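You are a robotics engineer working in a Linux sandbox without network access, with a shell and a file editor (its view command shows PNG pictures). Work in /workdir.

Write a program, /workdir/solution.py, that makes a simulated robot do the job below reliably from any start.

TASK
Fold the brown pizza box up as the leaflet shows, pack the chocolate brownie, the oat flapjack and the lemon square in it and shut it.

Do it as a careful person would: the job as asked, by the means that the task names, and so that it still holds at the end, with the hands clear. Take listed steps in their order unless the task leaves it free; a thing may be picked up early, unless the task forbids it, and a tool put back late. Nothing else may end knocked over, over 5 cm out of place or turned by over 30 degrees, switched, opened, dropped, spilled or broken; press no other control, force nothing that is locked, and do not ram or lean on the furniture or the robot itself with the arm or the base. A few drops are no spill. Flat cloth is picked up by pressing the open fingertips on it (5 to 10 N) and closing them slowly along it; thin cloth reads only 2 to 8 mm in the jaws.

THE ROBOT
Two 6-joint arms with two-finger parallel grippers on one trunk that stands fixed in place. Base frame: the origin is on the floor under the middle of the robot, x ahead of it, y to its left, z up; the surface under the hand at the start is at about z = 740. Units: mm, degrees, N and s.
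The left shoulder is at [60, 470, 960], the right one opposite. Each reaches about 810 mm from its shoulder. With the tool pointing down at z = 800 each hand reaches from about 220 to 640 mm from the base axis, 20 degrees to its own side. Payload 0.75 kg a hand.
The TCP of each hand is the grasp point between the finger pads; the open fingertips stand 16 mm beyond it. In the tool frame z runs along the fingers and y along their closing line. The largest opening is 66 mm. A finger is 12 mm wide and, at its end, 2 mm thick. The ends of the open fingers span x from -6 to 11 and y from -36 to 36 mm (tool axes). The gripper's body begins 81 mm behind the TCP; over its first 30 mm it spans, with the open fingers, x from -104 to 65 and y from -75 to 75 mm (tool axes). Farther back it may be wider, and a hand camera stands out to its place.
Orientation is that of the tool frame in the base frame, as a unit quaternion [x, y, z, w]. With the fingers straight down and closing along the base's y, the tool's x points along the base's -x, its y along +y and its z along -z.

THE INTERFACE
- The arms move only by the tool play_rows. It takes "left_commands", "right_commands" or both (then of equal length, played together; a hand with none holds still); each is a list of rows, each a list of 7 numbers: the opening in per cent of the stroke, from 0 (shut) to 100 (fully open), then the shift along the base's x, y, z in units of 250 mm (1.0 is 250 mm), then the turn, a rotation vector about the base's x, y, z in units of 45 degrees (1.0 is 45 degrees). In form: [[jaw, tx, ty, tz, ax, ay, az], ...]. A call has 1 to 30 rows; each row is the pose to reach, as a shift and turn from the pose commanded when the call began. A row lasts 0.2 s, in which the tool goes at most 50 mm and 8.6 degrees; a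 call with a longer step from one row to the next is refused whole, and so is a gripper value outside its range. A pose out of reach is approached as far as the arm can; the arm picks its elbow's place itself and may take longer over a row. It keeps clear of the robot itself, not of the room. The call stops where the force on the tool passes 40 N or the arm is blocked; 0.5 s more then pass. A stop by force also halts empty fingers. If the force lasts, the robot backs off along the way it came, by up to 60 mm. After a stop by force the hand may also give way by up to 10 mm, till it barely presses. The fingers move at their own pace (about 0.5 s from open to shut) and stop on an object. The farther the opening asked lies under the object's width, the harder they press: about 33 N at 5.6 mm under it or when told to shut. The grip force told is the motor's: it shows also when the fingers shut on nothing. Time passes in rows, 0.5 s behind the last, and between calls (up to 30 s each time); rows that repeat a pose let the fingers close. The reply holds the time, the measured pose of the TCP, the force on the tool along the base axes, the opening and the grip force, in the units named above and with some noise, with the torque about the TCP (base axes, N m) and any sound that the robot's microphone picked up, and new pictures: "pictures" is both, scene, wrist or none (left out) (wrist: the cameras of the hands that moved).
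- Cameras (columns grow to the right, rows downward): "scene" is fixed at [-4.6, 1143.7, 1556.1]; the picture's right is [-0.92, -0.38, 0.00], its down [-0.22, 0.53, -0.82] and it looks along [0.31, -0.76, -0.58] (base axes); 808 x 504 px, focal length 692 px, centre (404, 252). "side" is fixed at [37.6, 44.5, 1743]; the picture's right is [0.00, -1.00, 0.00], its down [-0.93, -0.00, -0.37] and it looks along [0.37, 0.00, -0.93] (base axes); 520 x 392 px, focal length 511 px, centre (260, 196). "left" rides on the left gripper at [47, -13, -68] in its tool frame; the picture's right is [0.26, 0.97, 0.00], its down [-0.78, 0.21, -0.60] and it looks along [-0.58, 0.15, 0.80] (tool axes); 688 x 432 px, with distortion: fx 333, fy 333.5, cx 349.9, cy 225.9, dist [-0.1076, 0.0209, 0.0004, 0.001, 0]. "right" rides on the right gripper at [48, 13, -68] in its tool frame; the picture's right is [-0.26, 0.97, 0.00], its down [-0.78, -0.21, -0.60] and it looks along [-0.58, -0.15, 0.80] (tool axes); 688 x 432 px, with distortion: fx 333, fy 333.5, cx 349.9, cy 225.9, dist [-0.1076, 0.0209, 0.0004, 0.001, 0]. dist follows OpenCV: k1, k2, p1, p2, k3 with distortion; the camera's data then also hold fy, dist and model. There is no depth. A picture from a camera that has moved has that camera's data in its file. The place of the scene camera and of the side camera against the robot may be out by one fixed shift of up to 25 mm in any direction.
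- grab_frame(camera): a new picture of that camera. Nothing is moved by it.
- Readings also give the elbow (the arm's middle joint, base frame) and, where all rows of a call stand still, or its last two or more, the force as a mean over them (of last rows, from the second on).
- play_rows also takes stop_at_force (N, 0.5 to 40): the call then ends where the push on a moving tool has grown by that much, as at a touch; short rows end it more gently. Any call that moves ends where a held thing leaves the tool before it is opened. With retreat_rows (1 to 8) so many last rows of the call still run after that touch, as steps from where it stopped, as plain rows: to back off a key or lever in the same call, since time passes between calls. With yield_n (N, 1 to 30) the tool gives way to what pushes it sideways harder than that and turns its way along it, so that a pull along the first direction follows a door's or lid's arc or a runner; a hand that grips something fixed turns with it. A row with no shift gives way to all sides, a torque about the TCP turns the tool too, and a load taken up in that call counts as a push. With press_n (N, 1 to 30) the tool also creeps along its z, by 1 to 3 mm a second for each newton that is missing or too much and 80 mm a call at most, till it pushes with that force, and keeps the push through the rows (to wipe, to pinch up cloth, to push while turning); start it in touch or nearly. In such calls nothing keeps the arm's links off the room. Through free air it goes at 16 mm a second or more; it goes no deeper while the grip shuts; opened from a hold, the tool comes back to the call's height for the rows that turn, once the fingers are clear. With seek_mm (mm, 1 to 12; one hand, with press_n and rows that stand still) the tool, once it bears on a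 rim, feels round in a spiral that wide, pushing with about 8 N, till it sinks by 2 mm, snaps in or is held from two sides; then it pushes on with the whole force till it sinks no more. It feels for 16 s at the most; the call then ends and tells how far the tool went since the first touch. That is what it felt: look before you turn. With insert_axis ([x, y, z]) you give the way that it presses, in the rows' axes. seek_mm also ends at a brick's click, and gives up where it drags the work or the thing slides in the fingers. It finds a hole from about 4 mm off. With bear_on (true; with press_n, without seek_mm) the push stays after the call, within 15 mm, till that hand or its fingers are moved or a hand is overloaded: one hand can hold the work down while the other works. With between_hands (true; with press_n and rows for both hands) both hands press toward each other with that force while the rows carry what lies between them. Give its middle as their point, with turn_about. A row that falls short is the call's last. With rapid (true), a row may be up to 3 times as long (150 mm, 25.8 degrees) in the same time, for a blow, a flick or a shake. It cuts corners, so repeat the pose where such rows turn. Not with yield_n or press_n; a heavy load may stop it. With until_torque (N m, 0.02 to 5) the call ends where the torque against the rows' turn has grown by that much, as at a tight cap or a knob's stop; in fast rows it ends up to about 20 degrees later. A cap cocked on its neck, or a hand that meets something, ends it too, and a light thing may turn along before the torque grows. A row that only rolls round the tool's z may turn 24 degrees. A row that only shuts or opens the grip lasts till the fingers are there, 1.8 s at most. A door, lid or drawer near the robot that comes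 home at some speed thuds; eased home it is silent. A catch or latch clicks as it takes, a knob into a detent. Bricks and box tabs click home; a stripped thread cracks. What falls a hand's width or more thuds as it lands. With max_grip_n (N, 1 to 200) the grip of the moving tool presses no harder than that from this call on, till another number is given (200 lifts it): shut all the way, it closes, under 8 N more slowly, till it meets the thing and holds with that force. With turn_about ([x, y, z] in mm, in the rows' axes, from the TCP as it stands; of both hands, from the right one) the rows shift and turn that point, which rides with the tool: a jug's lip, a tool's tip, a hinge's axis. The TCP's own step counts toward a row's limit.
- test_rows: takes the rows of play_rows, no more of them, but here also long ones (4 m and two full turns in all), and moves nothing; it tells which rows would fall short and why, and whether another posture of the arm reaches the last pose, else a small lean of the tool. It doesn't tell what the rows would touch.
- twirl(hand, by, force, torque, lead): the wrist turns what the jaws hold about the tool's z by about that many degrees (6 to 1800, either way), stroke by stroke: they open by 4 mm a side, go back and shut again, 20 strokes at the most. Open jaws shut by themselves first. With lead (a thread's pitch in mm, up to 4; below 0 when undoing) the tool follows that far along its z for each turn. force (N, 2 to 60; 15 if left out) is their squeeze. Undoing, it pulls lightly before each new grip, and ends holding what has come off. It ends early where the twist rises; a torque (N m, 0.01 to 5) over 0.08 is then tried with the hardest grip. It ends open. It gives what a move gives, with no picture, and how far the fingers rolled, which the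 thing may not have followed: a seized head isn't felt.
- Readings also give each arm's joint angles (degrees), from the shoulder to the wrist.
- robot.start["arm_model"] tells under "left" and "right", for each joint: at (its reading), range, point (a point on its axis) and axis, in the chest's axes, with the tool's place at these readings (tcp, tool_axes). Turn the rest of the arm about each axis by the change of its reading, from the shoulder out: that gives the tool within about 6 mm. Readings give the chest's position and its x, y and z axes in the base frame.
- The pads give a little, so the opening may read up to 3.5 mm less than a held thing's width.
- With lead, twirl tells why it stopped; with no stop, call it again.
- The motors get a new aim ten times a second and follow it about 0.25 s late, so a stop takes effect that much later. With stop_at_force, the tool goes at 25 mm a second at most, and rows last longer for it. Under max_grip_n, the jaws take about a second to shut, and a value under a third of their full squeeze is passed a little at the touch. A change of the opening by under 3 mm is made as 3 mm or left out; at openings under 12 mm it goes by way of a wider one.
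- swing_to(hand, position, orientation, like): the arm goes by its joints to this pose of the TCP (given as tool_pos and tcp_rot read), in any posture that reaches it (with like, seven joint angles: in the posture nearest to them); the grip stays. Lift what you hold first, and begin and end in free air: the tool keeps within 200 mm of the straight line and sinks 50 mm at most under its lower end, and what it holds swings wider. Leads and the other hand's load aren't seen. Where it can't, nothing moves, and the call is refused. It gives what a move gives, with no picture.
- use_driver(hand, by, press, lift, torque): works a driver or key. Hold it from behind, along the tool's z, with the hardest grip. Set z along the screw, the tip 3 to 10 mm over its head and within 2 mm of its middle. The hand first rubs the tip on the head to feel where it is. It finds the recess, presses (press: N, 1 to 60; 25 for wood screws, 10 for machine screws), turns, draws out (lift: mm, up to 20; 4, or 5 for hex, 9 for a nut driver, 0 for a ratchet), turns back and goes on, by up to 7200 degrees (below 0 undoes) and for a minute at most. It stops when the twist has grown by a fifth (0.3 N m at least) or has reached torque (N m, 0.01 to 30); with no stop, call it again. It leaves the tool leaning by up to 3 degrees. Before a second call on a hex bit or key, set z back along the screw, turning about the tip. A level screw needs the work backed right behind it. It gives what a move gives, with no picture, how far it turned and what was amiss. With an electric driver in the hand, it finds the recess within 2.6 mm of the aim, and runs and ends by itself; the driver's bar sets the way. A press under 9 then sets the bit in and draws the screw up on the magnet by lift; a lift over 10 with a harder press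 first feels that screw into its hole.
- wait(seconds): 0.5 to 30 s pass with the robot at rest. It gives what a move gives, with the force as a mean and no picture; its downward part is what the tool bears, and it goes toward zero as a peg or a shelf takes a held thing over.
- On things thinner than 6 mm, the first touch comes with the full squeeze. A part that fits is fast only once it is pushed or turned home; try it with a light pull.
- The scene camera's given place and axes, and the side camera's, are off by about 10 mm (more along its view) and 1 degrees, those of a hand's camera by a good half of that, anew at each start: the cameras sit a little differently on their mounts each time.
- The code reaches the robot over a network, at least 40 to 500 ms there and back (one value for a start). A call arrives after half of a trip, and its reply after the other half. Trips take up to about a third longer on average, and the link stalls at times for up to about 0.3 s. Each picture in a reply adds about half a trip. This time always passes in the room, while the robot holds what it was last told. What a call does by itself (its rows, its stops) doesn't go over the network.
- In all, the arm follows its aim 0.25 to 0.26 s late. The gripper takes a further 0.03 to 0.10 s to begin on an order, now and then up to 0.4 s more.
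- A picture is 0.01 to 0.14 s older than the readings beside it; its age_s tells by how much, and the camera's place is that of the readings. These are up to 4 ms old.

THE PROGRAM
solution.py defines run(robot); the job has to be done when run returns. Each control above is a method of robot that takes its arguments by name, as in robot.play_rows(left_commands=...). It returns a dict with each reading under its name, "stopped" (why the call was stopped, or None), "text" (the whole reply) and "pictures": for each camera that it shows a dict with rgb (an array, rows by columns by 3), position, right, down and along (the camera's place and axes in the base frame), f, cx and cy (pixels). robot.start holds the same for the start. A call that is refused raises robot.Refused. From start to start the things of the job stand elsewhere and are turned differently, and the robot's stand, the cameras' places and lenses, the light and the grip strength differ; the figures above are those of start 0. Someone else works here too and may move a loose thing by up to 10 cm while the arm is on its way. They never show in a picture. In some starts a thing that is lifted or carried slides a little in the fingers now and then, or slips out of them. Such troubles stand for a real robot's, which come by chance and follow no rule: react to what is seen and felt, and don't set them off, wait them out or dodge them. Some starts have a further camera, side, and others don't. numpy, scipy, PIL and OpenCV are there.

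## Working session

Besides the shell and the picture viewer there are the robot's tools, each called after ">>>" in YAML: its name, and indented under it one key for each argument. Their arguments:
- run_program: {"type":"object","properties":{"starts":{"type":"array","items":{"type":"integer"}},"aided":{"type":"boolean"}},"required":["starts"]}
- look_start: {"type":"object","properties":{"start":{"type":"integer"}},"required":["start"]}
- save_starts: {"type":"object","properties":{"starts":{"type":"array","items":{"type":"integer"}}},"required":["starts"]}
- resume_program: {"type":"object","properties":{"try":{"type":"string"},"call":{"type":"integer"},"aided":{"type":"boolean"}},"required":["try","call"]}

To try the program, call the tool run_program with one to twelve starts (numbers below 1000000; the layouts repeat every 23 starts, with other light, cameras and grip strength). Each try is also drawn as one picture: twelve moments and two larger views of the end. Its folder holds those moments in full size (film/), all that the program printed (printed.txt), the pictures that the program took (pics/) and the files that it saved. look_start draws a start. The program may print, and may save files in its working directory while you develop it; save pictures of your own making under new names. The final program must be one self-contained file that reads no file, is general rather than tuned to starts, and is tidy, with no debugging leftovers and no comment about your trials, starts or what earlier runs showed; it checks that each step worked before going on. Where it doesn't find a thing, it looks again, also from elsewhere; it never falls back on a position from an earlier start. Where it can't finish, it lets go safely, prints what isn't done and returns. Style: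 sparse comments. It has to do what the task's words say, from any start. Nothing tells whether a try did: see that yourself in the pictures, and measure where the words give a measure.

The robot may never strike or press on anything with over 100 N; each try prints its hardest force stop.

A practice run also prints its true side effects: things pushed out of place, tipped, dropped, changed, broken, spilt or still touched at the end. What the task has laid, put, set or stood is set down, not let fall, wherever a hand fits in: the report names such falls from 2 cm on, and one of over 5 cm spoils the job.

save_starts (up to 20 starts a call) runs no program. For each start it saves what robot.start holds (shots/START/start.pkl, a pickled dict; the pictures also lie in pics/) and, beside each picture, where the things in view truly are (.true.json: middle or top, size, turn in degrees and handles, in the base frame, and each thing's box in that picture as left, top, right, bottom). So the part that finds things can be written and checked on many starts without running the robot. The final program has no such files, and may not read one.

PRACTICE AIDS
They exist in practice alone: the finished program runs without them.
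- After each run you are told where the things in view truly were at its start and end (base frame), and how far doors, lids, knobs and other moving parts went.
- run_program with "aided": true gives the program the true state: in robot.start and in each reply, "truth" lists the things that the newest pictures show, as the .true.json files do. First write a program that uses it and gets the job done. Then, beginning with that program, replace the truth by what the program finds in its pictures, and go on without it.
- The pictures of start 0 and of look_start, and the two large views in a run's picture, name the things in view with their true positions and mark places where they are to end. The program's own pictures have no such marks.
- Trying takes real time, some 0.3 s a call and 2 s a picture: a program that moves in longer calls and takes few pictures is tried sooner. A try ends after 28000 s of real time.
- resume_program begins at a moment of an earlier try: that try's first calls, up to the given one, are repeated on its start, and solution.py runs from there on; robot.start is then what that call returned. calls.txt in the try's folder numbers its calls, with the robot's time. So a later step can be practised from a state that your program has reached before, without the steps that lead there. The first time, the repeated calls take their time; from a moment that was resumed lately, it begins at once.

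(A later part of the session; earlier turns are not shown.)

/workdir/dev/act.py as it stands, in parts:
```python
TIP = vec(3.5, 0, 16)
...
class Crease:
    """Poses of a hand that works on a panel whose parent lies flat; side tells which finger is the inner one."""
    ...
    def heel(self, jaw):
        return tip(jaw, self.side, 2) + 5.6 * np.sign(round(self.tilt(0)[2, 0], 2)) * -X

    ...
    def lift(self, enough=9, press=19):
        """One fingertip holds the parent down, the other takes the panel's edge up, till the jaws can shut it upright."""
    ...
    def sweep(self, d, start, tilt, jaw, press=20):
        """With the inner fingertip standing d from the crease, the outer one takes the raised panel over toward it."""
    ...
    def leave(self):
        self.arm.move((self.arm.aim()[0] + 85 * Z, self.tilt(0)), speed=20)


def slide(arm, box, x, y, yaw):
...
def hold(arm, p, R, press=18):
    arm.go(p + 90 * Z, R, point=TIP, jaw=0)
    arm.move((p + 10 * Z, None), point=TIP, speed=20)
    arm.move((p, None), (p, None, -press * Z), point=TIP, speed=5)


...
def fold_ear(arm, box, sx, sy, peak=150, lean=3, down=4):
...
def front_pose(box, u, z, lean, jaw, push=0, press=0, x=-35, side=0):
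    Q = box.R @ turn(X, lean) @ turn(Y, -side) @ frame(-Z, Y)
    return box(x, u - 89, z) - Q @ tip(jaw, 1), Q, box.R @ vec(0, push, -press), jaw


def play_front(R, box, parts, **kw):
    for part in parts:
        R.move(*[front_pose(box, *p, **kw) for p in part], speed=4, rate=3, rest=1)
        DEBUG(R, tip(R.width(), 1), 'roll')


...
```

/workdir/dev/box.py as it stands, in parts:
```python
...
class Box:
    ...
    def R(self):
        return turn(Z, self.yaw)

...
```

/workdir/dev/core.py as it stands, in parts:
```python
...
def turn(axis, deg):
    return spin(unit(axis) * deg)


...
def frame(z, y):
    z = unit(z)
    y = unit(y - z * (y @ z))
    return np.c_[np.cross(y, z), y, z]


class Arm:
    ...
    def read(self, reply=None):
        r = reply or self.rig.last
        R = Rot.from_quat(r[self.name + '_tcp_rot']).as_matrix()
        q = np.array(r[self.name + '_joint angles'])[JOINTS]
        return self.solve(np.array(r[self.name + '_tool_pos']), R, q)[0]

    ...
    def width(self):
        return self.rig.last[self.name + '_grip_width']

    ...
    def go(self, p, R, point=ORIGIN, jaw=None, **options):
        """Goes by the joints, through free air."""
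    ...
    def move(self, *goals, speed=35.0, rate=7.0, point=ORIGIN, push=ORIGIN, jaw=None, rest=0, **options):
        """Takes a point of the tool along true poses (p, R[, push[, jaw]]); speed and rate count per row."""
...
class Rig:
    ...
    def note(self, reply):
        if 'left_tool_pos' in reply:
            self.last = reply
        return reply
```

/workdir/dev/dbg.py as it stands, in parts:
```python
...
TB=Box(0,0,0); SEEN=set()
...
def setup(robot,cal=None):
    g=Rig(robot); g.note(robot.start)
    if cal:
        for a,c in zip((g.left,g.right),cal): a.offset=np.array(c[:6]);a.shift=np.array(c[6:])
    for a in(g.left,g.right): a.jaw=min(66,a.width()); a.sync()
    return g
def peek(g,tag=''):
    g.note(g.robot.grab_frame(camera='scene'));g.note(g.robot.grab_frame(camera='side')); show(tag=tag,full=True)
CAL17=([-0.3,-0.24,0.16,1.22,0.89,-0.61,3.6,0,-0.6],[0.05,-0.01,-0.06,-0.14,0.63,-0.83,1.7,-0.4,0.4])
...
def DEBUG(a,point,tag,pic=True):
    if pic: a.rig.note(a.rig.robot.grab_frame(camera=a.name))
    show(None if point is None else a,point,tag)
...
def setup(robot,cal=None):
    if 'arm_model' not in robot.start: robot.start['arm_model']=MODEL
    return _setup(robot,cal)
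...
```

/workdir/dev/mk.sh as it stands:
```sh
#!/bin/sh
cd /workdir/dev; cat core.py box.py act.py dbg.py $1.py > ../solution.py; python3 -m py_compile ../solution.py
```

```bash
cd /workdir; cat dev/box.py; cat dev/act.py; cat dev/dbg.py
```

```text
# The blank: each panel's parent, a point of its crease, its outward direction and its outline, all as it lies flat.
def blank():
    def both(half):
        return half + [(-x, y) for x, y in half[::-1]]

    parts = {
        'base': (None, (0, 0), (0, 0), both([(84, -89), (84, 89)])),
        'front': ('base', (0, -89), (0, -1), both([(84.3, -137), (84.3, -89)])),
        'top': ('front', (0, -137), (0, -1), both([(81, -144), (81, -137)])),
        'inner': ('top', (0, -144), (0, -1), both([(30, -190.8), (30, -193.7), (62, -193.7), (62, -190.8), (78, -190.8), (81, -144)])),
        'back': ('base', (0, 89), (0, 1), both([(84, 89), (84, 137)])),
        'lid': ('back', (0, 137), (0, 1), both([(80, 137), (80, 305)])),
        'flap': ('lid', (0, 305), (0, 1), both([(74.3, 305), (63, 344)])),
    }
    for name, s in (('left', -1), ('right', 1)):
        for part, parent, hinge, out, line in (
                (' side', 'base', (84, 0), (1, 0), [(84, -85.7), (132, -85.7), (132, 85.7), (84, 85.7)]),
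                (' front ear', name + ' side', (108, -85.7), (0, -1), [(87, -145.5), (120, -145.5), (130, -127.5), (130, -85.7), (87, -85.7)]),
                (' back ear', name + ' side', (108, 85.7), (0, 1), [(87, 85.7), (130, 85.7), (130, 119.5), (120.3, 140), (87, 140)]),
                (' wing', 'lid', (80, 221), (1, 0), [(80, 141), (93, 147.4), (106.2, 160.8), (114.2, 175), (119.2, 185.5), (119.2, 282), (80, 297)])):
            parts[name + part] = parent, (s * hinge[0], hinge[1]), (s * out[0], out[1]), [(s * x, y) for x, y in line[::s]]
    return {name: (parent, vec(*hinge, CARD / 2), vec(*out, 0), np.array(line, float)) for name, (parent, hinge, out, line) in parts.items()}


CARD = 3.0
PANELS = blank()


class Box:
    def __init__(self, x, y, yaw):
        self.x, self.y, self.yaw = x, y, yaw
        self.angle = dict.fromkeys(PANELS, 0.0)

    @property
    def R(self):
        return turn(Z, self.yaw)

    def __call__(self, *p):
        return vec(self.x, self.y, TABLE) + self.R @ vec(*p)

    def local(self, p):
        return (p - self(0, 0, 0)) @ self.R

    def frames(self):
        out = {'base': (self.R, self(0, 0, 0))}
        for name, (parent, hinge, way, _) in PANELS.items():
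            if parent:
                R, t = out[parent]
                Q = turn(np.cross(way, Z), self.angle[name])
                out[name] = R @ Q, t + R @ (hinge - Q @ hinge)
        return out


TIP = vec(3.5, 0, 16)


def tip(jaw, side, back=0.0):
    return vec(3.5, side * (jaw / 2 + back), 16)


def cos(a):
    return np.cos(np.radians(a))


def sin(a):
    return np.sin(np.radians(a))


class Crease:
    """Poses of a hand that works on a panel whose parent lies flat; side tells which finger is the inner one."""

    def __init__(self, arm, box, name, places, length):
        self.arm, self.box, self.name, self.length = arm, box, name, length
        _, self.hinge, self.out, _ = PANELS[name]
        ranked = []
        for self.along in places:
            for self.lean in (0, -8, 8, -15, 15):
                for self.side in (1, -1):
                    poses = [(self.spot(8) - self.tilt(a) @ tip(30, self.side), self.tilt(a)) for a in np.linspace(-3, 44, 10)]
                    room = arm.ease(poses)
                    ranked.append((min(room, 20) - abs(self.lean) / 2 - 50 * (room < 0), room, self.along, self.lean, self.side))
        _, self.room, self.along, self.lean, self.side = max(ranked)
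        print(name, round(self.room), self.along, self.lean, self.side)
        arm.go(self.spot(12) + 80 * Z, self.tilt(0), point=self.heel(66), jaw=66)

    @property
    def inward(self):
        return -self.box.R @ self.out

    def spot(self, d):
        return self.box(*(self.hinge + self.along * abs(np.cross(self.out, Z)) - self.out * (d + 2) + CARD / 2 * Z))

    def tilt(self, a):
        return turn(np.cross(Z, self.inward), a) @ turn(self.inward, self.lean) @ frame(-Z, self.side * self.inward)

    def heel(self, jaw):
        return tip(jaw, self.side, 2) + 5.6 * np.sign(round(self.tilt(0)[2, 0], 2)) * -X

    def foot(self):
        p = self.arm.at(self.heel(self.arm.width()))
        return vec(*p[:2], TABLE + CARD)

    def land(self, d, press, step=3.0):
        arm, h, p = self.arm, self.heel(66), self.spot(d)
        a = -step / 1.15
        arm.move((p + 10 * Z, self.tilt(a)), point=h, speed=15, jaw=66)
        arm.move((p, None), (p, None, -press * Z), point=h, speed=5)
        for _ in range(2):
            gap = arm.at(h)[2] - arm.at(h * (1, -1, 1))[2] - step
            if abs(gap) < 0.25:
                break
            a += gap / 1.2
            arm.move((p, self.tilt(a)), point=h, push=-press * Z)

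    def rock(self, p, path, **options):
        """With the inner fingertip staying on p, goes through (tilt, jaw, press)."""
        return self.arm.move(*[(p - self.tilt(a) @ self.heel(w), self.tilt(a), -f * Z, w) for a, w, f in path], **options)

    def release(self, a, press):
        w, p = self.arm.width(), self.foot()
        self.rock(p, [(a * (1 - t), w + (66 - w) * t, press * min(0.5, 1 - t)) for t in (0.2, 0.4, 0.6, 0.8, 1)], jaw=w)
        self.arm.move((p + 10 * Z, None), point=self.heel(66))

    def lift(self, enough=9, press=19):
        """One fingertip holds the parent down, the other takes the panel's edge up, till the jaws can shut it upright."""
        arm, strokes, down = self.arm, 0, -press * Z
        for _ in range(9):
            DEBUG(arm, None, 'rest')
            self.land(min(18, 60.5 - self.length * cos(min(30, 14 * strokes))), press)
            grip = 10.5 if strokes < 2 or enough < 9 else 16
            arm.move((arm.aim()[0] + 4.5 * self.inward, None), push=down, jaw=0, max_grip_n=grip, rest=2)
            if strokes:
                arm.grip(0, rows=1)
            w, p = arm.width(), self.foot() + self.inward
            if w < 30 and strokes:
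                DEBUG(arm, self.heel(w), 'shut')
                return
            if w > 30:
                slow = [] if strokes else [(p - self.tilt(a) @ self.heel(w), self.tilt(a)) for a in np.arange(-1, 12, 1.8)]
                arm.move(*slow, (p - self.tilt(40) @ self.heel(w - 5), self.tilt(40)), rate=3.5, push=down)
                DEBUG(arm, self.heel(arm.width()), f'stroke {w}')
                strokes += strokes > 0 or arm.width() > 30 and arm.squeeze() > 3
            self.release(40 * (w > 30), press)
            if strokes == enough:
                return
        raise Trouble(f'the {self.name} does not come up')

    def bend(self, tilt):
        """Clamps the upright panel and lays it over."""
        arm, p = self.arm, self.foot()
        arm.move((p, self.tilt(0)), point=self.heel(3), push=-7 * Z, max_grip_n=200, rest=1)
        arm.move((p, self.tilt(tilt)), point=self.heel(3), rate=4, push=-7 * Z)
        DEBUG(arm, TIP, 'deep')
        arm.move((p, self.tilt(0)), point=self.heel(3), rate=5, push=-4 * Z)
        arm.move((p - 12 * self.inward + 6 * Z, None, ORIGIN, 50), point=TIP, speed=12)

    def sweep(self, d, start, tilt, jaw, press=20):
        """With the inner fingertip standing d from the crease, the outer one takes the raised panel over toward it."""
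        arm, p = self.arm, self.spot(d)
        arm.move((p + 10 * Z, self.tilt(4)), point=self.heel(66), speed=15, jaw=66, max_grip_n=200)
        arm.move((p, None), (p, None, -press * Z), point=self.heel(66), speed=5)
        path = []
        for a in np.arange(start, 100, 8):
            t = np.clip(a - 55, 4, tilt)
            path.append((t, min(66, d * cos(t) + self.length * cos(a - t) + 2), press))
        path += [(tilt, w, press) for w in np.linspace(path[-1][1], jaw, 12)]
        self.rock(p, path, rest=1)
        DEBUG(arm, self.heel(arm.width()), 'swept')
        self.rock(p, [(tilt, w, f) for w, f in zip(np.linspace(jaw, 66, 8), np.linspace(press, 4, 8))] + [(10, 66, 0)])

    def leave(self):
        self.arm.move((self.arm.aim()[0] + 85 * Z, self.tilt(0)), speed=20)


def slide(arm, box, x, y, yaw):
    R = max((box.R @ frame(-Z, s * X) for s in (1, -1)), key=lambda R: arm.ease([(box(-90, 0, 40), R)]))
    arm.go(box(-94, 0, 90), R, point=TIP, jaw=44)
    arm.move((box(-94, 0, 14), None), point=TIP, speed=15)
    arm.move((box(-84, 0, 14), None, ORIGIN, 0), point=TIP, speed=3, max_grip_n=20, rest=2)
    goal = Box(x, y, yaw)
    arm.move((goal(-84, 0, 14), turn(Z, yaw - box.yaw) @ R), point=TIP, speed=15, rate=3)
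    arm.move((goal(-93, 0, 14), None, ORIGIN, 40), point=TIP, speed=3)
    arm.move((goal(-93, 0, 100), None), point=TIP, speed=20)


def hold(arm, p, R, press=18):
    arm.go(p + 90 * Z, R, point=TIP, jaw=0)
    arm.move((p + 10 * Z, None), point=TIP, speed=20)
    arm.move((p, None), (p, None, -press * Z), point=TIP, speed=5)


def unhold(arm, height=110):
    p = arm.at(TIP)
    arm.move((p, None), (p + 15 * Z, None), point=TIP, speed=5)
    arm.move((p + height * Z, None), point=TIP)


def fold_ear(arm, box, sx, sy, peak=150, lean=3, down=4):
    hinge = box(sx * 84, sy * 85.7, 0)

    def pose(deg, out=0, z=22, lean=lean):
        Q = box.R @ turn(X, sy * lean) @ turn(Y, sx * 5) @ turn(Z, sx * sy * deg)
        return hinge + Q @ vec(sx * out, sy * 34, z), Q @ frame(-Z, side * X)

    ranked = []
    for side in (1, -1):
        ranked.append((arm.ease([pose(a) for a in np.linspace(0, peak, 6)]), side))
    room, side = max(ranked)
    print('ear', ranked)
    arm.go(*pose(0, 10, 90, 0), point=TIP, jaw=40)
    arm.move(pose(0, 10, lean=0), point=TIP, speed=15)
    arm.move((*pose(0, lean=0), ORIGIN, 0), point=TIP, speed=3, max_grip_n=200, rest=2)
    arm.move(*[pose(a) for a in np.linspace(0, peak, 21)], point=TIP, push=-down * Z)
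    DEBUG(arm, TIP, 'ear')
    arm.move(*[pose(a) for a in np.linspace(peak, 82, 10)], point=TIP)
    arm.move((*pose(82), ORIGIN, 30), point=TIP, rest=2)
    arm.move(pose(82, z=90), point=TIP, speed=15)
    DEBUG(arm, None, 'ear')


def front_pose(box, u, z, lean, jaw, push=0, press=0, x=-35, side=0):
    Q = box.R @ turn(X, lean) @ turn(Y, -side) @ frame(-Z, Y)
    return box(x, u - 89, z) - Q @ tip(jaw, 1), Q, box.R @ vec(0, push, -press), jaw


def play_front(R, box, parts, **kw):
    for part in parts:
        R.move(*[front_pose(box, *p, **kw) for p in part], speed=4, rate=3, rest=1)
        DEBUG(R, tip(R.width(), 1), 'roll')


def crease_roll(g, box):
    L, R = g.left, g.right
    hold(L, box(15, -97, 3), box.R @ turn(X, -42) @ frame(-Z, Y), 20)
    DEBUG(L, TIP, 'hold')
    R.go(*front_pose(box, -150, 70, 44, 0)[:2], jaw=0)
    R.move(front_pose(box, -112, 4, 44, 0), speed=12, max_grip_n=200)
    arc = [(-48 - 40 * cos(a), 6 + 40 * sin(a), 44, 0) for a in range(15, 146, 13)]
    play_front(R, box, [[(-92, 4, 44, 0)] + arc[:4], arc[4:8], arc[8:], arc[-2:2:-1] + [(-100, 40, 44, 0)]])
    unhold(L, 90)


def front_up(g, box):
    L, R = g.left, g.right
    hold(L, box(20, 48, 3), box.R @ turn(X, -30) @ frame(-Z, Y), 20)
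    DEBUG(L, TIP, 'hold')
    arc = [(-2 - 38 * cos(a), 38 * sin(a), 50, 0) for a in range(20, 81, 15)]
    R.move(front_pose(box, -80, 8, 50, 0), speed=12)
    play_front(R, box, [[(-62, 3, 50, 0), (-50, 3, 50, 0)] + arc[:2], arc[2:], arc[-2::-1] + [(-70, 20, 50, 0), (-90, 70, 50, 0)]])


def roll(g, box):
    L, R = g.left, g.right
    R.move(front_pose(box, -60, 66, 50, 30), speed=12, max_grip_n=200)
    play_front(R, box, [[(-35, 70, 50, 50, 2, 0), (-12, 63, 50, 62, 3, 2)], [(2, 50, 40, 50, 3, 5), (3, 49, 40, 43, 4, 6)], [(16, 50, 30, 40, 5, 7)],
                        [(27, 35, 15, 35, 5, 7)], [(26, 20, 3, 28, 4, 5)], [(16, 16, -3, 17, 4, 3)], [(7, 16, -3, 4, 4, 0)]], x=-10, side=8)
import pickle
np.set_printoptions(suppress=True, precision=1, linewidth=200)
LOG=[]; TRUTH={}
NAMES={'left side':'left side','right side':'right side','front wall':'front','wall top':'top','inner wall':'inner','back wall':'back','lid':'lid','lid flap':'flap','left lid wing':'left wing','right lid wing':'right wing','left front ear':'left front ear','right front ear':'right front ear','left back ear':'left back ear','right back ear':'right back ear'}
SH={'left side':'LS','right side':'RS','front':'FW','top':'WT','inner':'IW','back':'BW','lid':'LID','flap':'FL','left wing':'LW','right wing':'RW','left front ear':'LFE','right front ear':'RFE','left back ear':'LBE','right back ear':'RBE'}
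TB=Box(0,0,0); SEEN=set()
_note=Rig.note
def note(s,r):
    LOG.append(dict(r,cmds={a.name:a.cmd for a in(s.left,s.right)}))
    if r.get('truth'): SEEN.clear()
    for x in r.get('truth') or []:
        n=x['name'].replace('brown pizza ','').replace('box ',''); TRUTH[n]=x
        if n in NAMES: TB.angle[NAMES[n]]=x['now']; SEEN.add(NAMES[n])
        if n=='box': TB.x,TB.y,TB.yaw=*x['centre'][:2],x['yaw']
    for k in r:
        if 'sound' in k or 'heard' in k: print('!!',k,r[k])
    return _note(s,r)
Rig.note=note
def rx(a): return turn(X,a)
def ry(a): return turn(Y,a)
def rz(a): return turn(Z,a)
DOWN=np.diag([-1.,1,-1])
PREV={}
def show(a=None,point=ORIGIN,tag='',full=False):
    s=f'{len(LOG)-1} {tag}'
    if a is not None: s+=f" {a.name[0]}{TB.local(a.at(point)).round().astype(int)} F{(TB.R.T@np.array(a.rig.last[a.name+'_force'])).round().astype(int)} w{a.width():.0f}/{a.rig.last[a.name+'_grasp_force']:.0f}"
    b=f" box {TB.x:.0f},{TB.y:.0f},{TB.yaw:.0f}"+(f" z{TRUTH['box']['centre'][2]-741.5:.0f} t{TRUTH['box']['tilt']}" if TRUTH['box']['tilt'] or TRUTH['box']['centre'][2]>743 else '')
    if b!=PREV.get('b') or full: s+=b
    PREV['b']=b
    for n in SH:
        if abs(TB.angle[n]-PREV.get(n,0))>.9 or full and abs(TB.angle[n])>.9: s+=f" {SH[n]}={TB.angle[n]:.0f}"; PREV[n]=TB.angle[n]
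    print(s)
def setup(robot,cal=None):
    g=Rig(robot); g.note(robot.start)
    if cal:
        for a,c in zip((g.left,g.right),cal): a.offset=np.array(c[:6]);a.shift=np.array(c[6:])
    for a in(g.left,g.right): a.jaw=min(66,a.width()); a.sync()
    return g
def peek(g,tag=''):
    g.note(g.robot.grab_frame(camera='scene'));g.note(g.robot.grab_frame(camera='side')); show(tag=tag,full=True)
CAL17=([-0.3,-0.24,0.16,1.22,0.89,-0.61,3.6,0,-0.6],[0.05,-0.01,-0.06,-0.14,0.63,-0.83,1.7,-0.4,0.4])
def guard(f):
    def run(robot):
        try: f(robot)
        except Trouble as e: print('TROUBLE',e)
        finally: pickle.dump(LOG,open('log.pkl','wb'))
    return run
def DEBUG(a,point,tag,pic=True):
    if pic: a.rig.note(a.rig.robot.grab_frame(camera=a.name))
    show(None if point is None else a,point,tag)
_setup=setup
def setup(robot,cal=None):
    if 'arm_model' not in robot.start: robot.start['arm_model']=MODEL
    return _setup(robot,cal)
MODEL={'left': {'at': [53.41, 23.38, 0.0, 64.87, 0.16, 92.79, 53.08], 'range': [[-175.0, 175.0], [-104.0, 70.0], [0.0, 0.0], [2.0, 178.0], [-175.0, 175.0], [-105.0, 126.0], [-175.0, 175.0]], 'point': [[60.0, 470.0, -48.0], [60.0, 470.0, 0.0], [60.0, 470.0, 0.0], [163.6, 330.5, 251.7], [282.7, 170.0, 257.8], [342.3, 89.7, 260.9], [340.9, 91.1, 156.2]], 'axis': [[0.0, 0.0, -1.0], [0.8029, 0.5961, 0.0], [0.0, 0.0, 0.0], [0.8029, 0.5961, 0.0], [-0.5958, 0.8025, -0.0305], [0.803, 0.596, -0.0028], [0.0131, -0.0129, 0.9998]], 'slides': [False, False, False, False, False, False, False], 'tcp': [339.8, 92.3, 61.2], 'tool_axes': [[-0.9999, 0.005, 0.0124], [0.0052, 0.9999, 0.0129], [-0.0123, 0.0129, -0.9998]]}, 'right': {'at': [41.43, 10.74, 0.0, 87.05, -0.04, 83.15, 41.2], 'range': [[-175.0, 175.0], [-104.0, 70.0], [0.0, 0.0], [2.0, 178.0], [-175.0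, 175.0], [-105.0, 126.0], [-175.0, 175.0]], 'point': [[60.0, -470.0, -48.1], [60.0, -470.0, 0.0], [60.0, -470.0, 0.0], [145.8, -394.3, 283.7], [294.3, -263.2, 256.6], [368.6, -197.6, 243.0], [367.4, -198.8, 138.3]], 'axis': [[0.0, 0.0, 1.0], [-0.6617, 0.7497, 0.0], [0.0, 0.0, 0.0], [-0.6617, 0.7497, 0.0], [0.7428, 0.6556, -0.1354], [-0.6618, 0.7497, -0.0006], [-0.0117, -0.0112, -0.9999]], 'slides': [False, False, False, False, False, False, False], 'tcp': [366.3, -199.8, 43.3], 'tool_axes': [[-0.9999, -0.0033, 0.011], [-0.0035, 0.9999, -0.0112], [-0.0109, -0.0112, -0.9999]]}}
```

```bash
cd /workdir; for e in 13 14 15 16 17 18; do echo "#### e$e"; cat dev/e$e.py; done; ls runs; cat dev/off.py dev/util.py; ls start0/pics
```

```text
#### e13
@guard
def run(robot):
    g=setup(robot,CAL17); L,R=g.left,g.right
    p=TB(0,60,3); R0=TB.R@DOWN; F=-14*Z
    L.go(p+60*Z,R0,point=TIP,jaw=66); L.move((p+10*Z,None),point=TIP,speed=15); L.move((p,None),(p,None,F),point=TIP,speed=4)
    p=p+vec(-110,180,0); L.move((p,None),point=TIP,speed=10,push=F)
    L.move((p,None),(p+80*Z,None),point=TIP,pictures='wrist');show(L,TIP)
    for n in('left side','right side'):
        c=Crease(L,TB,n,(0,40,-40),48); c.lift(); c.bend(44); c.leave()
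    peek(g)
    slide(L,TB,380,140,0); peek(g)
    hold(R,TB(50,-165,3),TB.R@rx(35)@frame(-Z,Y)); DEBUG(R,TIP,'hold')
    fold_ear(L,TB,-1,-1);fold_ear(L,TB,-1,1);fold_ear(L,TB,1,1)
    unhold(R,40); hold(R,TB(-50,-165,3),TB.R@rx(35)@frame(-Z,Y)); fold_ear(L,TB,1,-1)
    unhold(R); R.go(vec(330,-200,950),DOWN); peek(g)
    c=Crease(L,TB,'top',(0,),54); c.lift(); c.release(0,10); DEBUG(L,None,'rest')
    c.sweep(24,40,40,22); c.leave(); peek(g)
#### e14
@guard
def run(robot):
    g=setup(robot,CAL17); L,R=g.left,g.right; peek(g)
    for sx,sy in((-1,-1),(-1,1),(1,1),(1,-1)): fold_ear(L,TB,sx,sy)
    peek(g)
    c=Crease(L,TB,'top',(0,),54); c.lift(); c.release(0,10); DEBUG(L,None,'rest')
    c.sweep(24,40,40,22); c.leave(); peek(g)
#### e15
@guard
def run(robot):
    g=setup(robot,CAL17); L,R=g.left,g.right; peek(g)
    slide(L,TB,380,200,0); peek(g)
    fold_ear(L,TB,1,-1)
    c=Crease(L,TB,'top',(0,),54); c.lift(); c.release(0,10); DEBUG(L,None,'rest')
    c.sweep(24,40,40,22); c.leave(); peek(g)
#### e16
@guard
def run(robot):
    g=setup(robot,CAL17); L,R=g.left,g.right; peek(g)
    c=Crease(L,TB,'top',(0,),54); press=19
    for step in(2.9,3.3):
      for grip in(9,12):
        for shift in(4,7):
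          out=[]
          for k in range(4):
            L.rig.note(robot.grab_frame(camera='left'))
            c.land(7,press,step)
            F=-press*Z
            L.move((L.aim()[0]+shift*c.inward,None),push=F,jaw=0,max_grip_n=grip,rest=2); w=L.width(); f0=L.squeeze(); y0=TB.local(c.foot())[1]
            L.move((c.foot()+c.inward,c.tilt(15)),point=c.heel(w),rate=1.8,push=F,pictures='wrist')
            out.append(f"{w:.0f}/{f0:.0f}>{L.width():.0f}/{L.squeeze():.0f} d{y0+135:.0f},{TB.local(c.foot())[1]+135:.0f} a{TB.angle['top']+TB.angle['inner']:.0f}")
            c.release(15,press)
          print(step,grip,shift,' | '.join(out))
    show(full=True)
#### e17
@guard
def run(robot):
    g=setup(robot,CAL17); L,R=g.left,g.right; peek(g)
    c=Crease(L,TB,'top',(0,),54); c.lift(3); c.leave(); peek(g)
    slide(L,TB,370,130,0); peek(g)
    roll(g,TB); peek(g)
#### e18
@guard
def run(robot):
    g=setup(robot,CAL17); L,R=g.left,g.right; peek(g)
    c=Crease(L,TB,'left side',(0,40,-40),48)
    for wait,tilt,reps in((0,42,1),(30,42,1),(60,42,1),(120,42,1),(0,42,5),(0,42,5)):
        L.move((TB(-94,c.along,14),c.tilt(0)),point=TIP,jaw=44,speed=15)
        L.move((TB(-84,c.along,5),None,ORIGIN,0),point=TIP,speed=3,max_grip_n=200,rest=2)
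        p=c.foot()
        for r in range(reps):
            L.move((p,c.tilt(tilt)),point=c.heel(3),rate=4,push=-7*Z)
            for _ in range(wait//30): g.note(robot.wait(seconds=30))
            if r==reps-1: DEBUG(L,TIP,'deep')
            L.move((p,c.tilt(0)),point=c.heel(3),rate=5,push=-4*Z)
        L.move((p-12*c.inward+6*Z,None,ORIGIN,50),point=TIP,speed=12,rest=3); DEBUG(L,None,f'wait {wait} reps {reps}'); print(TB.angle['left side'])
    g.note(robot.wait(seconds=30));g.note(robot.wait(seconds=30));DEBUG(L,None,'later'); print(TB.angle['left side'])
003_start0
004_start15
005_start17
006_start13
006_start15
006_start17
007_start13
007_start2
008_start17
009_start17
010_start17
011_start17
012_start17
013_start17
014_start17
015_start17
016_start17
017_start17
018_start17
019_start17
020_start17
021_start17
022_start17
023_start17
024_start17
025_start17
026_start17
027_start17
028_start17
029_start17
030_start17
import pickle,types
exec(open('/workdir/dev/core.py').read()); exec(open('/workdir/dev/box.py').read())
np.set_printoptions(suppress=True,precision=1,linewidth=200)
def rig(i=17): return Rig(types.SimpleNamespace(start=pickle.load(open(f'/workdir/shots/{i}/start.pkl','rb'))))
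import json,glob,numpy as np,pickle,cv2
np.set_printoptions(suppress=True,precision=2,linewidth=200)
def truth(i):
    th={}
    for f in glob.glob(f'/workdir/shots/{i}/pics/*.true.json'):
        for t in json.load(open(f))['things']: th[t['name'].replace('brown pizza ','').replace('box ','')]=t
    return th
LOC={'left back ear':(-108.2,112.5),'left front ear':(-108.2,-115),'right back ear':(108.2,112.5),'right front ear':(108.2,-115),'box':(0,0),'left side':(-108.2,0),'right side':(108.2,0),'back wall':(0,113.2),'front wall':(0,-113.2),'inner wall':(0,-167.6),'lid':(0,221.2),'wall top':(0,-140.7)}
def boxpose(th):
    A=np.array([LOC[n] for n in LOC if n in th]);B=np.array([th[n]['centre'][:2] for n in LOC if n in th])
    a=A-A.mean(0);b=B-B.mean(0)
    yaw=np.arctan2((a[:,0]*b[:,1]-a[:,1]*b[:,0]).sum(),(a*b).sum())
    R=np.array([[np.cos(yaw),-np.sin(yaw)],[np.sin(yaw),np.cos(yaw)]])
    return np.r_[B.mean(0)-R@A.mean(0),yaw]
def start(i): return pickle.load(open(f'/workdir/shots/{i}/start.pkl','rb'))
def proj(c,P):
    Q=(P-c['position'])@np.c_[c['right'],c['down'],c['along']]
    x,y=Q[...,0]/Q[...,2],Q[...,1]/Q[...,2]
    if 'dist' in c:
        k1,k2,p1,p2,k3=c['dist']; r=x*x+y*y; g=1+k1*r+k2*r*r+k3*r**3
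        x,y=x*g+2*p1*x*y+p2*(r+2*x*x),y*g+p1*(r+2*y*y)+2*p2*x*y
    return np.stack([c['f']*x+c['cx'],c.get('fy',c['f'])*y+c['cy']],-1)
000_left.json
000_left.png
000_right.json
000_right.png
000_scene.json
000_scene.png
000_side.json
000_side.png
```

View /workdir/start0/pics/000_scene.png

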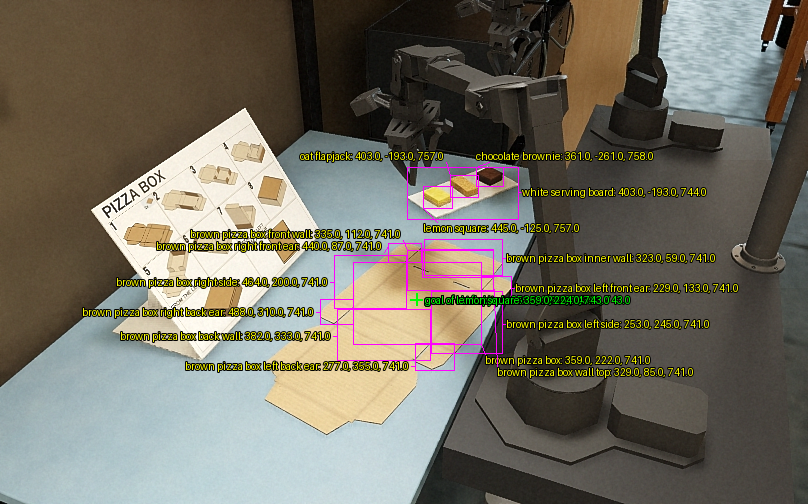

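```bash
cd /workdir; python3 - <<'E'
s=open('dev/act.py').read()
s=s.replace("def sweep(self, d, start, tilt, jaw, press=20):","def sweep(self, d, start, tilt, jaw, press=20, dwell=0):")
s=s.replace("""        DEBUG(arm, self.heel(arm.width()), 'swept')
""","""        if dwell:
            arm.rig.note(arm.rig.robot.wait(seconds=dwell))
        DEBUG(arm, self.heel(arm.width()), 'swept')
""")
open('dev/act.py','w').write(s)
E
cat > dev/e19.py <<'E'
@guard
def run(robot):
    g=setup(robot,CAL17); L,R=g.left,g.right; peek(g)
    for n in('left side','right side'):
        c=Crease(L,TB,n,(0,40,-40),48); c.sweep(42,68,38,22,press=18,dwell=30); c.leave(); DEBUG(L,None,'rest')
    peek(g)
E
dev/mk.sh e19
```

```text
(no output)
```

>>> resume_program:
  try: "018_start17"
  call: 115
  aided: true

```text
start 17: the program ran to its end; ended at 314 s after 25 calls; force stops 0; side effects: none; picture: runs/031_start17/film.png
truly, at the start (base frame, mm): brown pizza box middle [465.0, 60.0, 741.0], turned -6.0 degrees; chocolate brownie middle [407.0, -283.0, 758.0], turned -52.0 degrees; brown pizza box inside top [465.0, 62.0, 743.0], turned -6.0 degrees; oat flapjack middle [476.0, -241.0, 757.0], turned -62.0 degrees; lemon square middle [544.0, -199.0, 757.0], turned -55.0 degrees; brown pizza box left side middle [357.0, 70.0, 741.0], turned to 0.0 degrees (shut 90.0, open 0.0); white serving board middle [476.0, -241.0, 744.0], turned -58.0 degrees; brown pizza box inner wall middle [449.0, -107.0, 741.0], turned to 0.0 degrees (shut 90.0, open 0.0); brown pizza box left back ear middle [368.0, 183.0, 741.0], turned to 0.0 degrees (shut 90.0, open 0.0); brown pizza box wall top middle [451.0, -80.0, 741.0], turned to -0.0 degrees (shut 90.0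, open 0.0); brown pizza box left front ear middle [346.0, -44.0, 741.0], turned to -0.0 degrees (shut 90.0, open 0.0); brown pizza box front wall middle [454.0, -53.0, 741.0], turned to -0.0 degrees (shut 90.0, open 0.0); brown pizza box back wall middle [476.0, 173.0, 741.0], turned to -0.0 degrees (shut 90.0, open 0.0); brown pizza box left lid wing middle [389.0, 293.0, 741.0], turned to 0.0 degrees (shut 90.0, open 0.0); brown pizza box right front ear middle [561.0, -65.0, 741.0], turned to -0.0 degrees (shut 90.0, open 0.0); brown pizza box lid middle [486.0, 280.0, 741.0], turned to 0.0 degrees (shut 90.0, open 0.0)
truly, at the end (base frame, mm): brown pizza box middle [378.0, 138.0, 742.0], turned 0.0 degrees; chocolate brownie middle [407.0, -283.0, 758.0], turned -52.0 degrees; brown pizza box inside top [378.0, 140.0, 743.0], turned 0.0 degrees; oat flapjack middle [476.0, -241.0, 757.0], turned -62.0 degrees; lemon square middle [544.0, -199.0, 757.0], turned -55.0 degrees; brown pizza box right side middle [465.0, 139.0, 766.0], turned to 83.6 degrees (shut 90.0, open 0.0); brown pizza box right back ear middle [464.0, 251.0, 765.0], turned to -0.5 degrees (shut 90.0, open 0.0); brown pizza box back wall middle [378.0, 251.0, 741.0], turned to -0.0 degrees (shut 90.0, open 0.0); brown pizza box right front ear middle [466.0, 24.0, 765.0], turned to -0.6 degrees (shut 90.0, open 0.0); brown pizza box left side middle [290.0, 138.0, 765.0], turned to 80.6 degrees (shut 90.0, open 0.0); brown pizza box front wall middle [379.0, 25.0, 742.0], turned to 0.1 degrees (shut 90.0, open 0.0); brown pizza box left back ear middle [289.0, 250.0, 765.0], turned to -0.9 degrees (shut 90.0, open 0.0); brown pizza box right lid wing middle [475.0, 363.0, 742.0], turned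 to 0.1 degrees (shut 90.0, open 0.0); brown pizza box wall top middle [379.0, -3.0, 742.0], turned to -0.0 degrees (shut 90.0, open 0.0); brown pizza box lid middle [377.0, 359.0, 741.0], turned to 0.0 degrees (shut 90.0, open 0.0); brown pizza box left front ear middle [291.0, 23.0, 765.0], turned to -0.9 degrees (shut 90.0, open 0.0)
truly, parts that move: brown pizza box left side turns from 90 (shut) to 0 (open) degrees: 0 at the start, 0 to 141.8 on the way, 80.6 at the end; brown pizza box inner wall turns from 90 (shut) to 0 (open) degrees: 0 at the start, 0 to 0 on the way, -0 at the end; brown pizza box left back ear turns from 90 (shut) to 0 (open) degrees: 0 at the start, -14.1 to 0 on the way, -0.9 at the end; brown pizza box wall top turns from 90 (shut) to 0 (open) degrees: -0 at the start, -0 to -0 on the way, -0 at the end; brown pizza box left front ear turns from 90 (shut) to 0 (open) degrees: -0 at the start, -14.1 to -0 on the way, -0.9 at the end; brown pizza box front wall turns from 90 (shut) to 0 (open) degrees: -0 at the start, -0 to 0.1 on the way, 0.1 at the end; brown pizza box back wall turns from 90 (shut) to 0 (open) degrees: -0 at the start, -0 to 0.1 on the way, -0 at the end; brown pizza box left lid wing turns from 90 (shut) to 0 (open) degrees: 0 at the start, 0 to 0.1 on the way, 0.1 at the end
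4  box 379,140,1 LS=68 RS=67
left side 20 40 0 -1
10 swept l[-48  39   2] F[-7  3 27] w22/0 box 381,139,0 LS=138 LFE=-9 LBE=-9
13 rest box 387,138,0 LS=81 LFE=-1 LBE=-1
right side 19 40 0 -1
19 swept l[48 41  3] F[ 5 -2 20] w22/3 box 384,139,0 RS=140 RFE=-12 RBE=-12
23 rest box 378,138,0 RS=84 RFE=-1 RBE=-0
25  box 378,138,0 LS=81 RS=84
```

```bash
cd /workdir; tail -3 runs/031_start17/calls.txt | cut -c1-200; cat runs/020_start17/printed.txt | tail -22; cat runs/025_start17/printed.txt | tail -22; ls runs/025_start17
```

```text
138 313.9 s grab_frame
139 314.0 s grab_frame
140 314.1 s grab_frame
ear l[ 65 -66  22] F[-12   4  10] w2/33 box 397,218,-12 RS=82 RFE=136
ear box 416,229,-22 RS=68 RFE=72
top 24 0 0 1
rest
stroke 60.1 l[  -1 -134    3] F[ 5 -2  6] w42/0 box 415,228,-22 WT=1 IW=-1
rest box 415,229,-22
stroke 58.7 l[   3 -139    3] F[ 5 -4  7] w48/0 box 415,232,-23
rest box 415,233,-23
stroke 60.7 l[  -1 -135    3] F[ 5 -3  6] w48/0 box 415,234,-23 WT=3
rest box 415,236,-23
stroke 59.4 l[   0 -137    3] F[ 6 -3  8] w50/0 box 414,236,-23
rest box 414,237,-23
stroke 58.7 l[   0 -139    3] F[ 1 -1  6] w34/0 box 413,237,-23
rest box 413,239,-23
stroke 58.7 l[   2 -136    3] F[ 3 -1  6] w36/0 box 411,241,-24 WT=4
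rest box 411,243,-23
stroke 59.1 l[   1 -137    3] F[ 6 -3  7] w44/0 box 412,246,-24
rest box 412,247,-24
stroke 59.1 l[  -1 -138    3] F[ 7 -5 18] w49/10 box 411,244,-24 WT=32 IW=16
rest box 412,245,-24 WT=11 IW=-0
swept l[   0 -110    3] F[ 1 -1 24] w22/0 box 411,243,-24 WT=9
 box 411,245,-24 LS=68 RS=68 WT=9 LFE=76 RFE=72 LBE=77 RBE=75
4  box 416,229,-22 LS=68 RS=68 LFE=76 RFE=72 LBE=77 RBE=76
top 24 0 0 1
6 rest
11 stroke 60.4 l[   0 -139    3] F[ 9 -7 18] w49/10 box 415,228,-22 WT=30 IW=15
14 rest box 415,230,-22 WT=9 IW=-1
20 stroke 61.4 l[  -2 -138    3] F[ 5 -6 18] w49/6 box 416,232,-22 WT=39 IW=13
23 rest box 416,233,-23 WT=14 IW=-1
30 stroke 64.0 l[  -1 -133    3] F[ 6 -5 19] w50/6 box 417,236,-23 WT=49 IW=12
35  box 417,239,-23 LS=68 RS=68 WT=23 IW=1 LFE=76 RFE=72 LBE=77 RBE=76
43  box 376,132,1 LS=68 RS=67 WT=22 LFE=76 RFE=72 LBE=77 RBE=75
47 hold l[17 49  3] F[ 0  1 27] w0/8 box 378,131,1 RBE=73
51 roll r[  -5 -168   25] F[ 1 -5 -3] w0/26 box 380,133,1 WT=44 IW=8
53 roll r[  -3 -110   68] F[-6 -9  4] w35/0 FW=45 WT=63 IW=10
55 roll r[ -4 -64  69] F[ -5 -10   5] w50/0 FW=85 WT=56 IW=8 LFE=106 RFE=107
57 roll r[ -4 -51  63] F[ -7 -10   8] w43/1 LS=73 FW=97 WT=54 LFE=123 RFE=127
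59 roll r[ -5 -48  61] F[-10 -18  16] w42/0 box 381,133,1 RS=69 FW=100 WT=52 IW=11 LFE=131 RFE=134 RBE=72
61 roll r[ -5 -48  60] F[ -8 -14  21] w32/0 IW=12 LFE=133 RFE=135
TROUBLE the right hand cannot reach [376.  54. 777.]
calls.txt
film
film.png
log.pkl
pics
printed.txt
solution.py
```

```bash
cd /workdir; cat > dev/e20.py <<'E'
def place(L,x,y,yaw,tol=15):
    peek(L.rig)
    if np.hypot(TB.x-x,TB.y-y)>tol or abs(TB.yaw-yaw)>tol/3: slide(L,TB,x,y,yaw); peek(L.rig)
@guard
def run(robot):
    g=setup(robot,CAL17); L,R=g.left,g.right
    for sx,sy in((-1,-1),(-1,1),(1,1),(1,-1)):
        place(L,380,200,0,25); fold_ear(L,TB,sx,sy)
    place(L,380,200,0,25)
    c=Crease(L,TB,'top',(0,),54); c.lift(3); c.leave()
    place(L,370,130,0,5)
    hold(L,TB(20,48,3),TB.R@turn(X,-30)@frame(-Z,Y),20); DEBUG(L,TIP,'hold')
    R.go(*front_pose(TB,-150,70,44,0)[:2],jaw=0)
    R.move(front_pose(TB,-112,8,40,0,x=-5),speed=12,max_grip_n=200)
    play_front(R,TB,[[(-85,8,40,0),(-68,28,40,0)],[(-45,55,40,15),(-15,70,40,35)],[(5,74,40,50)],[(18,70,38,50,1,1)],[(28,66,35,50,2,2)],[(38,56,25,43,2,3)],[(39,44,15,41,2,3)],[(32,30,5,33,1,3)]],x=-5)
    peek(g)
E
dev/mk.sh e20
```

```text
(no output)
```

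>>> resume_program:
  try: "031_start17"
  call: 140
  aided: true

```text
start 17: the program ran to its end; ended at 554 s after 149 calls; force stops 0; side effects: bake box is still touched; bake box front is still touched; bake box inner is still touched; picture: runs/032_start17/film.png
truly, at the start (base frame, mm): brown pizza box middle [465.0, 60.0, 741.0], turned -6.0 degrees; chocolate brownie middle [407.0, -283.0, 758.0], turned -52.0 degrees; brown pizza box inside top [465.0, 62.0, 743.0], turned -6.0 degrees; oat flapjack middle [476.0, -241.0, 757.0], turned -62.0 degrees; lemon square middle [544.0, -199.0, 757.0], turned -55.0 degrees; brown pizza box left side middle [357.0, 70.0, 741.0], turned to 0.0 degrees (shut 90.0, open 0.0); white serving board middle [476.0, -241.0, 744.0], turned -58.0 degrees; brown pizza box inner wall middle [449.0, -107.0, 741.0], turned to 0.0 degrees (shut 90.0, open 0.0); brown pizza box left back ear middle [368.0, 183.0, 741.0], turned to 0.0 degrees (shut 90.0, open 0.0); brown pizza box wall top middle [451.0, -80.0, 741.0], turned to -0.0 degrees (shut 90.0, open 0.0); brown pizza box left front ear middle [346.0, -44.0, 741.0], turned to -0.0 degrees (shut 90.0, open 0.0); brown pizza box front wall middle [454.0, -53.0, 741.0], turned to -0.0 degrees (shut 90.0, open 0.0); brown pizza box back wall middle [476.0, 173.0, 741.0], turned to -0.0 degrees (shut 90.0, open 0.0); brown pizza box left lid wing middle [389.0, 293.0, 741.0], turned to 0.0 degrees (shut 90.0, open 0.0); brown pizza box right front ear middle [561.0, -65.0, 741.0], turned to -0.0 degrees (shut 90.0, open 0.0); brown pizza box lid middle [486.0, 280.0, 741.0], turned to 0.0 degrees (shut 90.0, open 0.0)
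truly, at the end (base frame, mm): brown pizza box middle [374.0, 133.0, 741.0], turned 1.0 degrees; chocolate brownie middle [407.0, -283.0, 758.0], turned -52.0 degrees; brown pizza box inside top [374.0, 135.0, 743.0], turned 1.0 degrees; oat flapjack middle [476.0, -241.0, 757.0], turned -62.0 degrees; lemon square middle [544.0, -199.0, 757.0], turned -55.0 degrees; brown pizza box wall top middle [376.0, 48.0, 792.0], turned to 44.7 degrees (shut 90.0, open 0.0); brown pizza box inner wall middle [376.0, 74.0, 791.0], turned to 52.1 degrees (shut 90.0, open 0.0); brown pizza box front wall middle [376.0, 45.0, 766.0], turned to 91.8 degrees (shut 90.0, open 0.0); brown pizza box right back ear middle [435.0, 233.0, 768.0], turned to 62.0 degrees (shut 90.0, open 0.0); brown pizza box back wall middle [372.0, 247.0, 742.0], turned to 0.0 degrees (shut 90.0, open 0.0); brown pizza box right front ear middle [435.0, 59.0, 768.0], turned to 110.1 degrees (shut 90.0, open 0.0); brown pizza box right side middle [461.0, 135.0, 766.0], turned to 84.4 degrees (shut 90.0, open 0.0); brown pizza box left back ear middle [312.0, 224.0, 768.0], turned to 76.2 degrees (shut 90.0, open 0.0); brown pizza box left side middle [288.0, 131.0, 766.0], turned to 84.4 degrees (shut 90.0, open 0.0); brown pizza box lid middle [370.0, 355.0, 742.0], turned to -0.0 degrees (shut 90.0, open 0.0); brown pizza box right lid wing middle [468.0, 360.0, 742.0], turned to 0.1 degrees (shut 90.0, open 0.0)
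truly, parts that move: brown pizza box left side turns from 90 (shut) to 0 (open) degrees: 0 at the start, 0 to 141.8 on the way, 84.4 at the end; brown pizza box inner wall turns from 90 (shut) to 0 (open) degrees: 0 at the start, -1.2 to 52.1 on the way, 52.1 at the end; brown pizza box left back ear turns from 90 (shut) to 0 (open) degrees: 0 at the start, -14.1 to 144.2 on the way, 76.2 at the end; brown pizza box wall top turns from 90 (shut) to 0 (open) degrees: -0 at the start, -0 to 58.2 on the way, 44.7 at the end; brown pizza box left front ear turns from 90 (shut) to 0 (open) degrees: -0 at the start, -14.1 to 141.2 on the way, 110.1 at the end; brown pizza box front wall turns from 90 (shut) to 0 (open) degrees: -0 at the start, -0.1 to 93.5 on the way, 91.8 at the end; brown pizza box back wall turns from 90 (shut) to 0 (open) degrees: -0 at the start, -0.5 to 0.4 on the way, 0 at the end; brown pizza box left lid wing turns from 90 (shut) to 0 (open) degrees: 0 at the start, 0 to 0.1 on the way, 0 at the end
4  box 378,138,0 LS=81 RS=84
12  box 379,197,-1 LS=81 RS=83
ear [(np.float64(31.898516197087993), 1), (-1, -1)]
18 ear l[-67 -64  22] F[ 5 -7  2] w2/34 box 371,212,5 LS=83 LFE=141
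22 ear box 366,216,10 LS=81 LFE=76
24  box 366,216,10 LS=81 RS=83 LFE=76
32  box 379,202,1 LS=81 RS=83 LFE=76
ear [(-1, 1), (np.float64(31.35361108817628), -1)]
38 ear l[-63  54  22] F[ 1  0 12] w2/33 box 373,202,0 LS=88 LBE=144
42 ear box 375,199,-1 LS=81 LBE=77
44  box 375,199,-1 LS=81 RS=83 LFE=76 LBE=77
ear [(np.float64(28.63780865817632), 1), (-1, -1)]
50 ear l[65 55 23] F[-6  4 10] w2/34 box 381,194,2 RS=82 RBE=144
54 ear box 388,189,6 RS=80 RBE=77
56  box 388,189,6 LS=81 RS=80 LFE=76 LBE=77 RBE=77
ear [(-1, 1), (np.float64(5.572761208130856), -1)]
62 ear l[ 64 -65  22] F[-10   5   8] w2/33 box 403,211,-6 RS=82 RFE=136
66 ear box 422,224,-17 RS=79 RFE=72
68  box 422,224,-17 LS=81 RS=79 LFE=76 RFE=72 LBE=77 RBE=77
76  box 379,199,0 LS=81 RS=79 LFE=76 RFE=72 LBE=77 RBE=77
top 17 0 0 1
78 rest
85 stroke 61.7 l[  -1 -134    3] F[ 4 -4  7] w39/0 box 379,203,-1 WT=7 IW=-1
88 rest
93 stroke 59.7 l[   0 -139    3] F[ 6 -6 11] w49/9 box 379,208,-2 WT=33 IW=16
96 rest box 378,209,-2 WT=11 IW=0
103 stroke 61.7 l[   0 -139    4] F[ 2 -4 12] w47/9 box 377,218,-3 WT=42 IW=14
106 rest WT=17 IW=2
112 stroke 62.0 l[   0 -139    4] F[ 4 -6 13] w45/5 box 377,229,-4 WT=49 IW=14
117  box 377,229,-4 LS=81 RS=79 WT=21 IW=3 LFE=75 RFE=72 LBE=76 RBE=76
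125  box 371,132,0 LS=81 RS=79 WT=21 IW=3 LFE=75 RFE=72 LBE=76 RBE=76
129 hold l[20 50  3] F[ 0  1 27] w0/0 box 372,131,0 RBE=62
133 roll r[  -2 -167   26] F[ 0 -5 -2] w0/26 box 374,133,1 WT=44 IW=10
135 roll r[   1 -110   68] F[-6 -9  5] w35/0 LS=79 RS=76 FW=47 WT=58 IW=12 LFE=77 RFE=75
137 roll r[  1 -88  73] F[-5 -9  4] w50/0 LS=76 FW=67 WT=55 IW=10 LFE=83 RFE=82
139 roll r[  1 -73  71] F[-6 -8  5] w50/0 FW=78 LFE=88 RFE=88
141 roll r[  1 -63  68] F[-5 -8  5] w50/1 FW=87 LFE=100 RFE=100
143 roll r[  0 -55  59] F[ -7 -15  11] w43/0 LS=81 RS=81 FW=93 WT=58 IW=16 LFE=112 RFE=112
145 roll r[  2 -50  55] F[-10 -18  15] w43/0 LS=83 RS=83 WT=57 IW=28
147 roll r[  2 -52  50] F[ -8 -15  20] w37/13 LS=84 RS=84 FW=92 WT=45 IW=52 LFE=110 RFE=110
149  box 374,133,1 LS=84 RS=84 FW=92 WT=45 IW=52 LFE=110 RFE=110 LBE=76 RBE=62
```

```bash
cd /workdir; ls runs/032_start17/pics | tail -8; tail -2 runs/032_start17/calls.txt; cat dev/mont.py
```

```text
324_right.json
324_right.png
326_right.json
326_right.png
327_scene.json
327_scene.png
328_side.json
328_side.png
288 554.3 s grab_frame
289 554.4 s grab_frame
import sys,cv2,numpy as np,glob
# usage: mont.py out cols width files...
out,cols,w=sys.argv[1],int(sys.argv[2]),int(sys.argv[3])
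ims=[]
for f in sys.argv[4:]:
    crop=None
    if '@' in f: f,c=f.split('@'); crop=list(map(int,c.split(',')))
    im=cv2.imread(f)
    if im is None: continue
    if crop: im=im[crop[1]:crop[3],crop[0]:crop[2]]
    h=int(im.shape[0]*w/im.shape[1])
    im=cv2.resize(im,(w,h),interpolation=cv2.INTER_AREA if w<im.shape[1] else cv2.INTER_CUBIC)
    cv2.putText(im,f.split('/')[-1][:-4],(3,14),0,0.5,(0,255,255),1)
    ims.append(im)
rows=[]
for i in range(0,len(ims),cols):
    r=ims[i:i+cols]; H=max(x.shape[0] for x in r)
    r=[np.pad(x,((0,H-x.shape[0]),(0,0),(0,0))) for x in r]+[np.zeros((H,w,3),np.uint8)]*(cols-len(r))
    rows.append(np.hstack(r))
cv2.imwrite(out,np.vstack(rows))
```

```bash
cd /workdir; python3 dev/mont.py tmp/m.png 2 560 runs/032_start17/pics/326_right.png runs/032_start17/pics/327_scene.png@330,130,610,330
```

```text
(no output)
```

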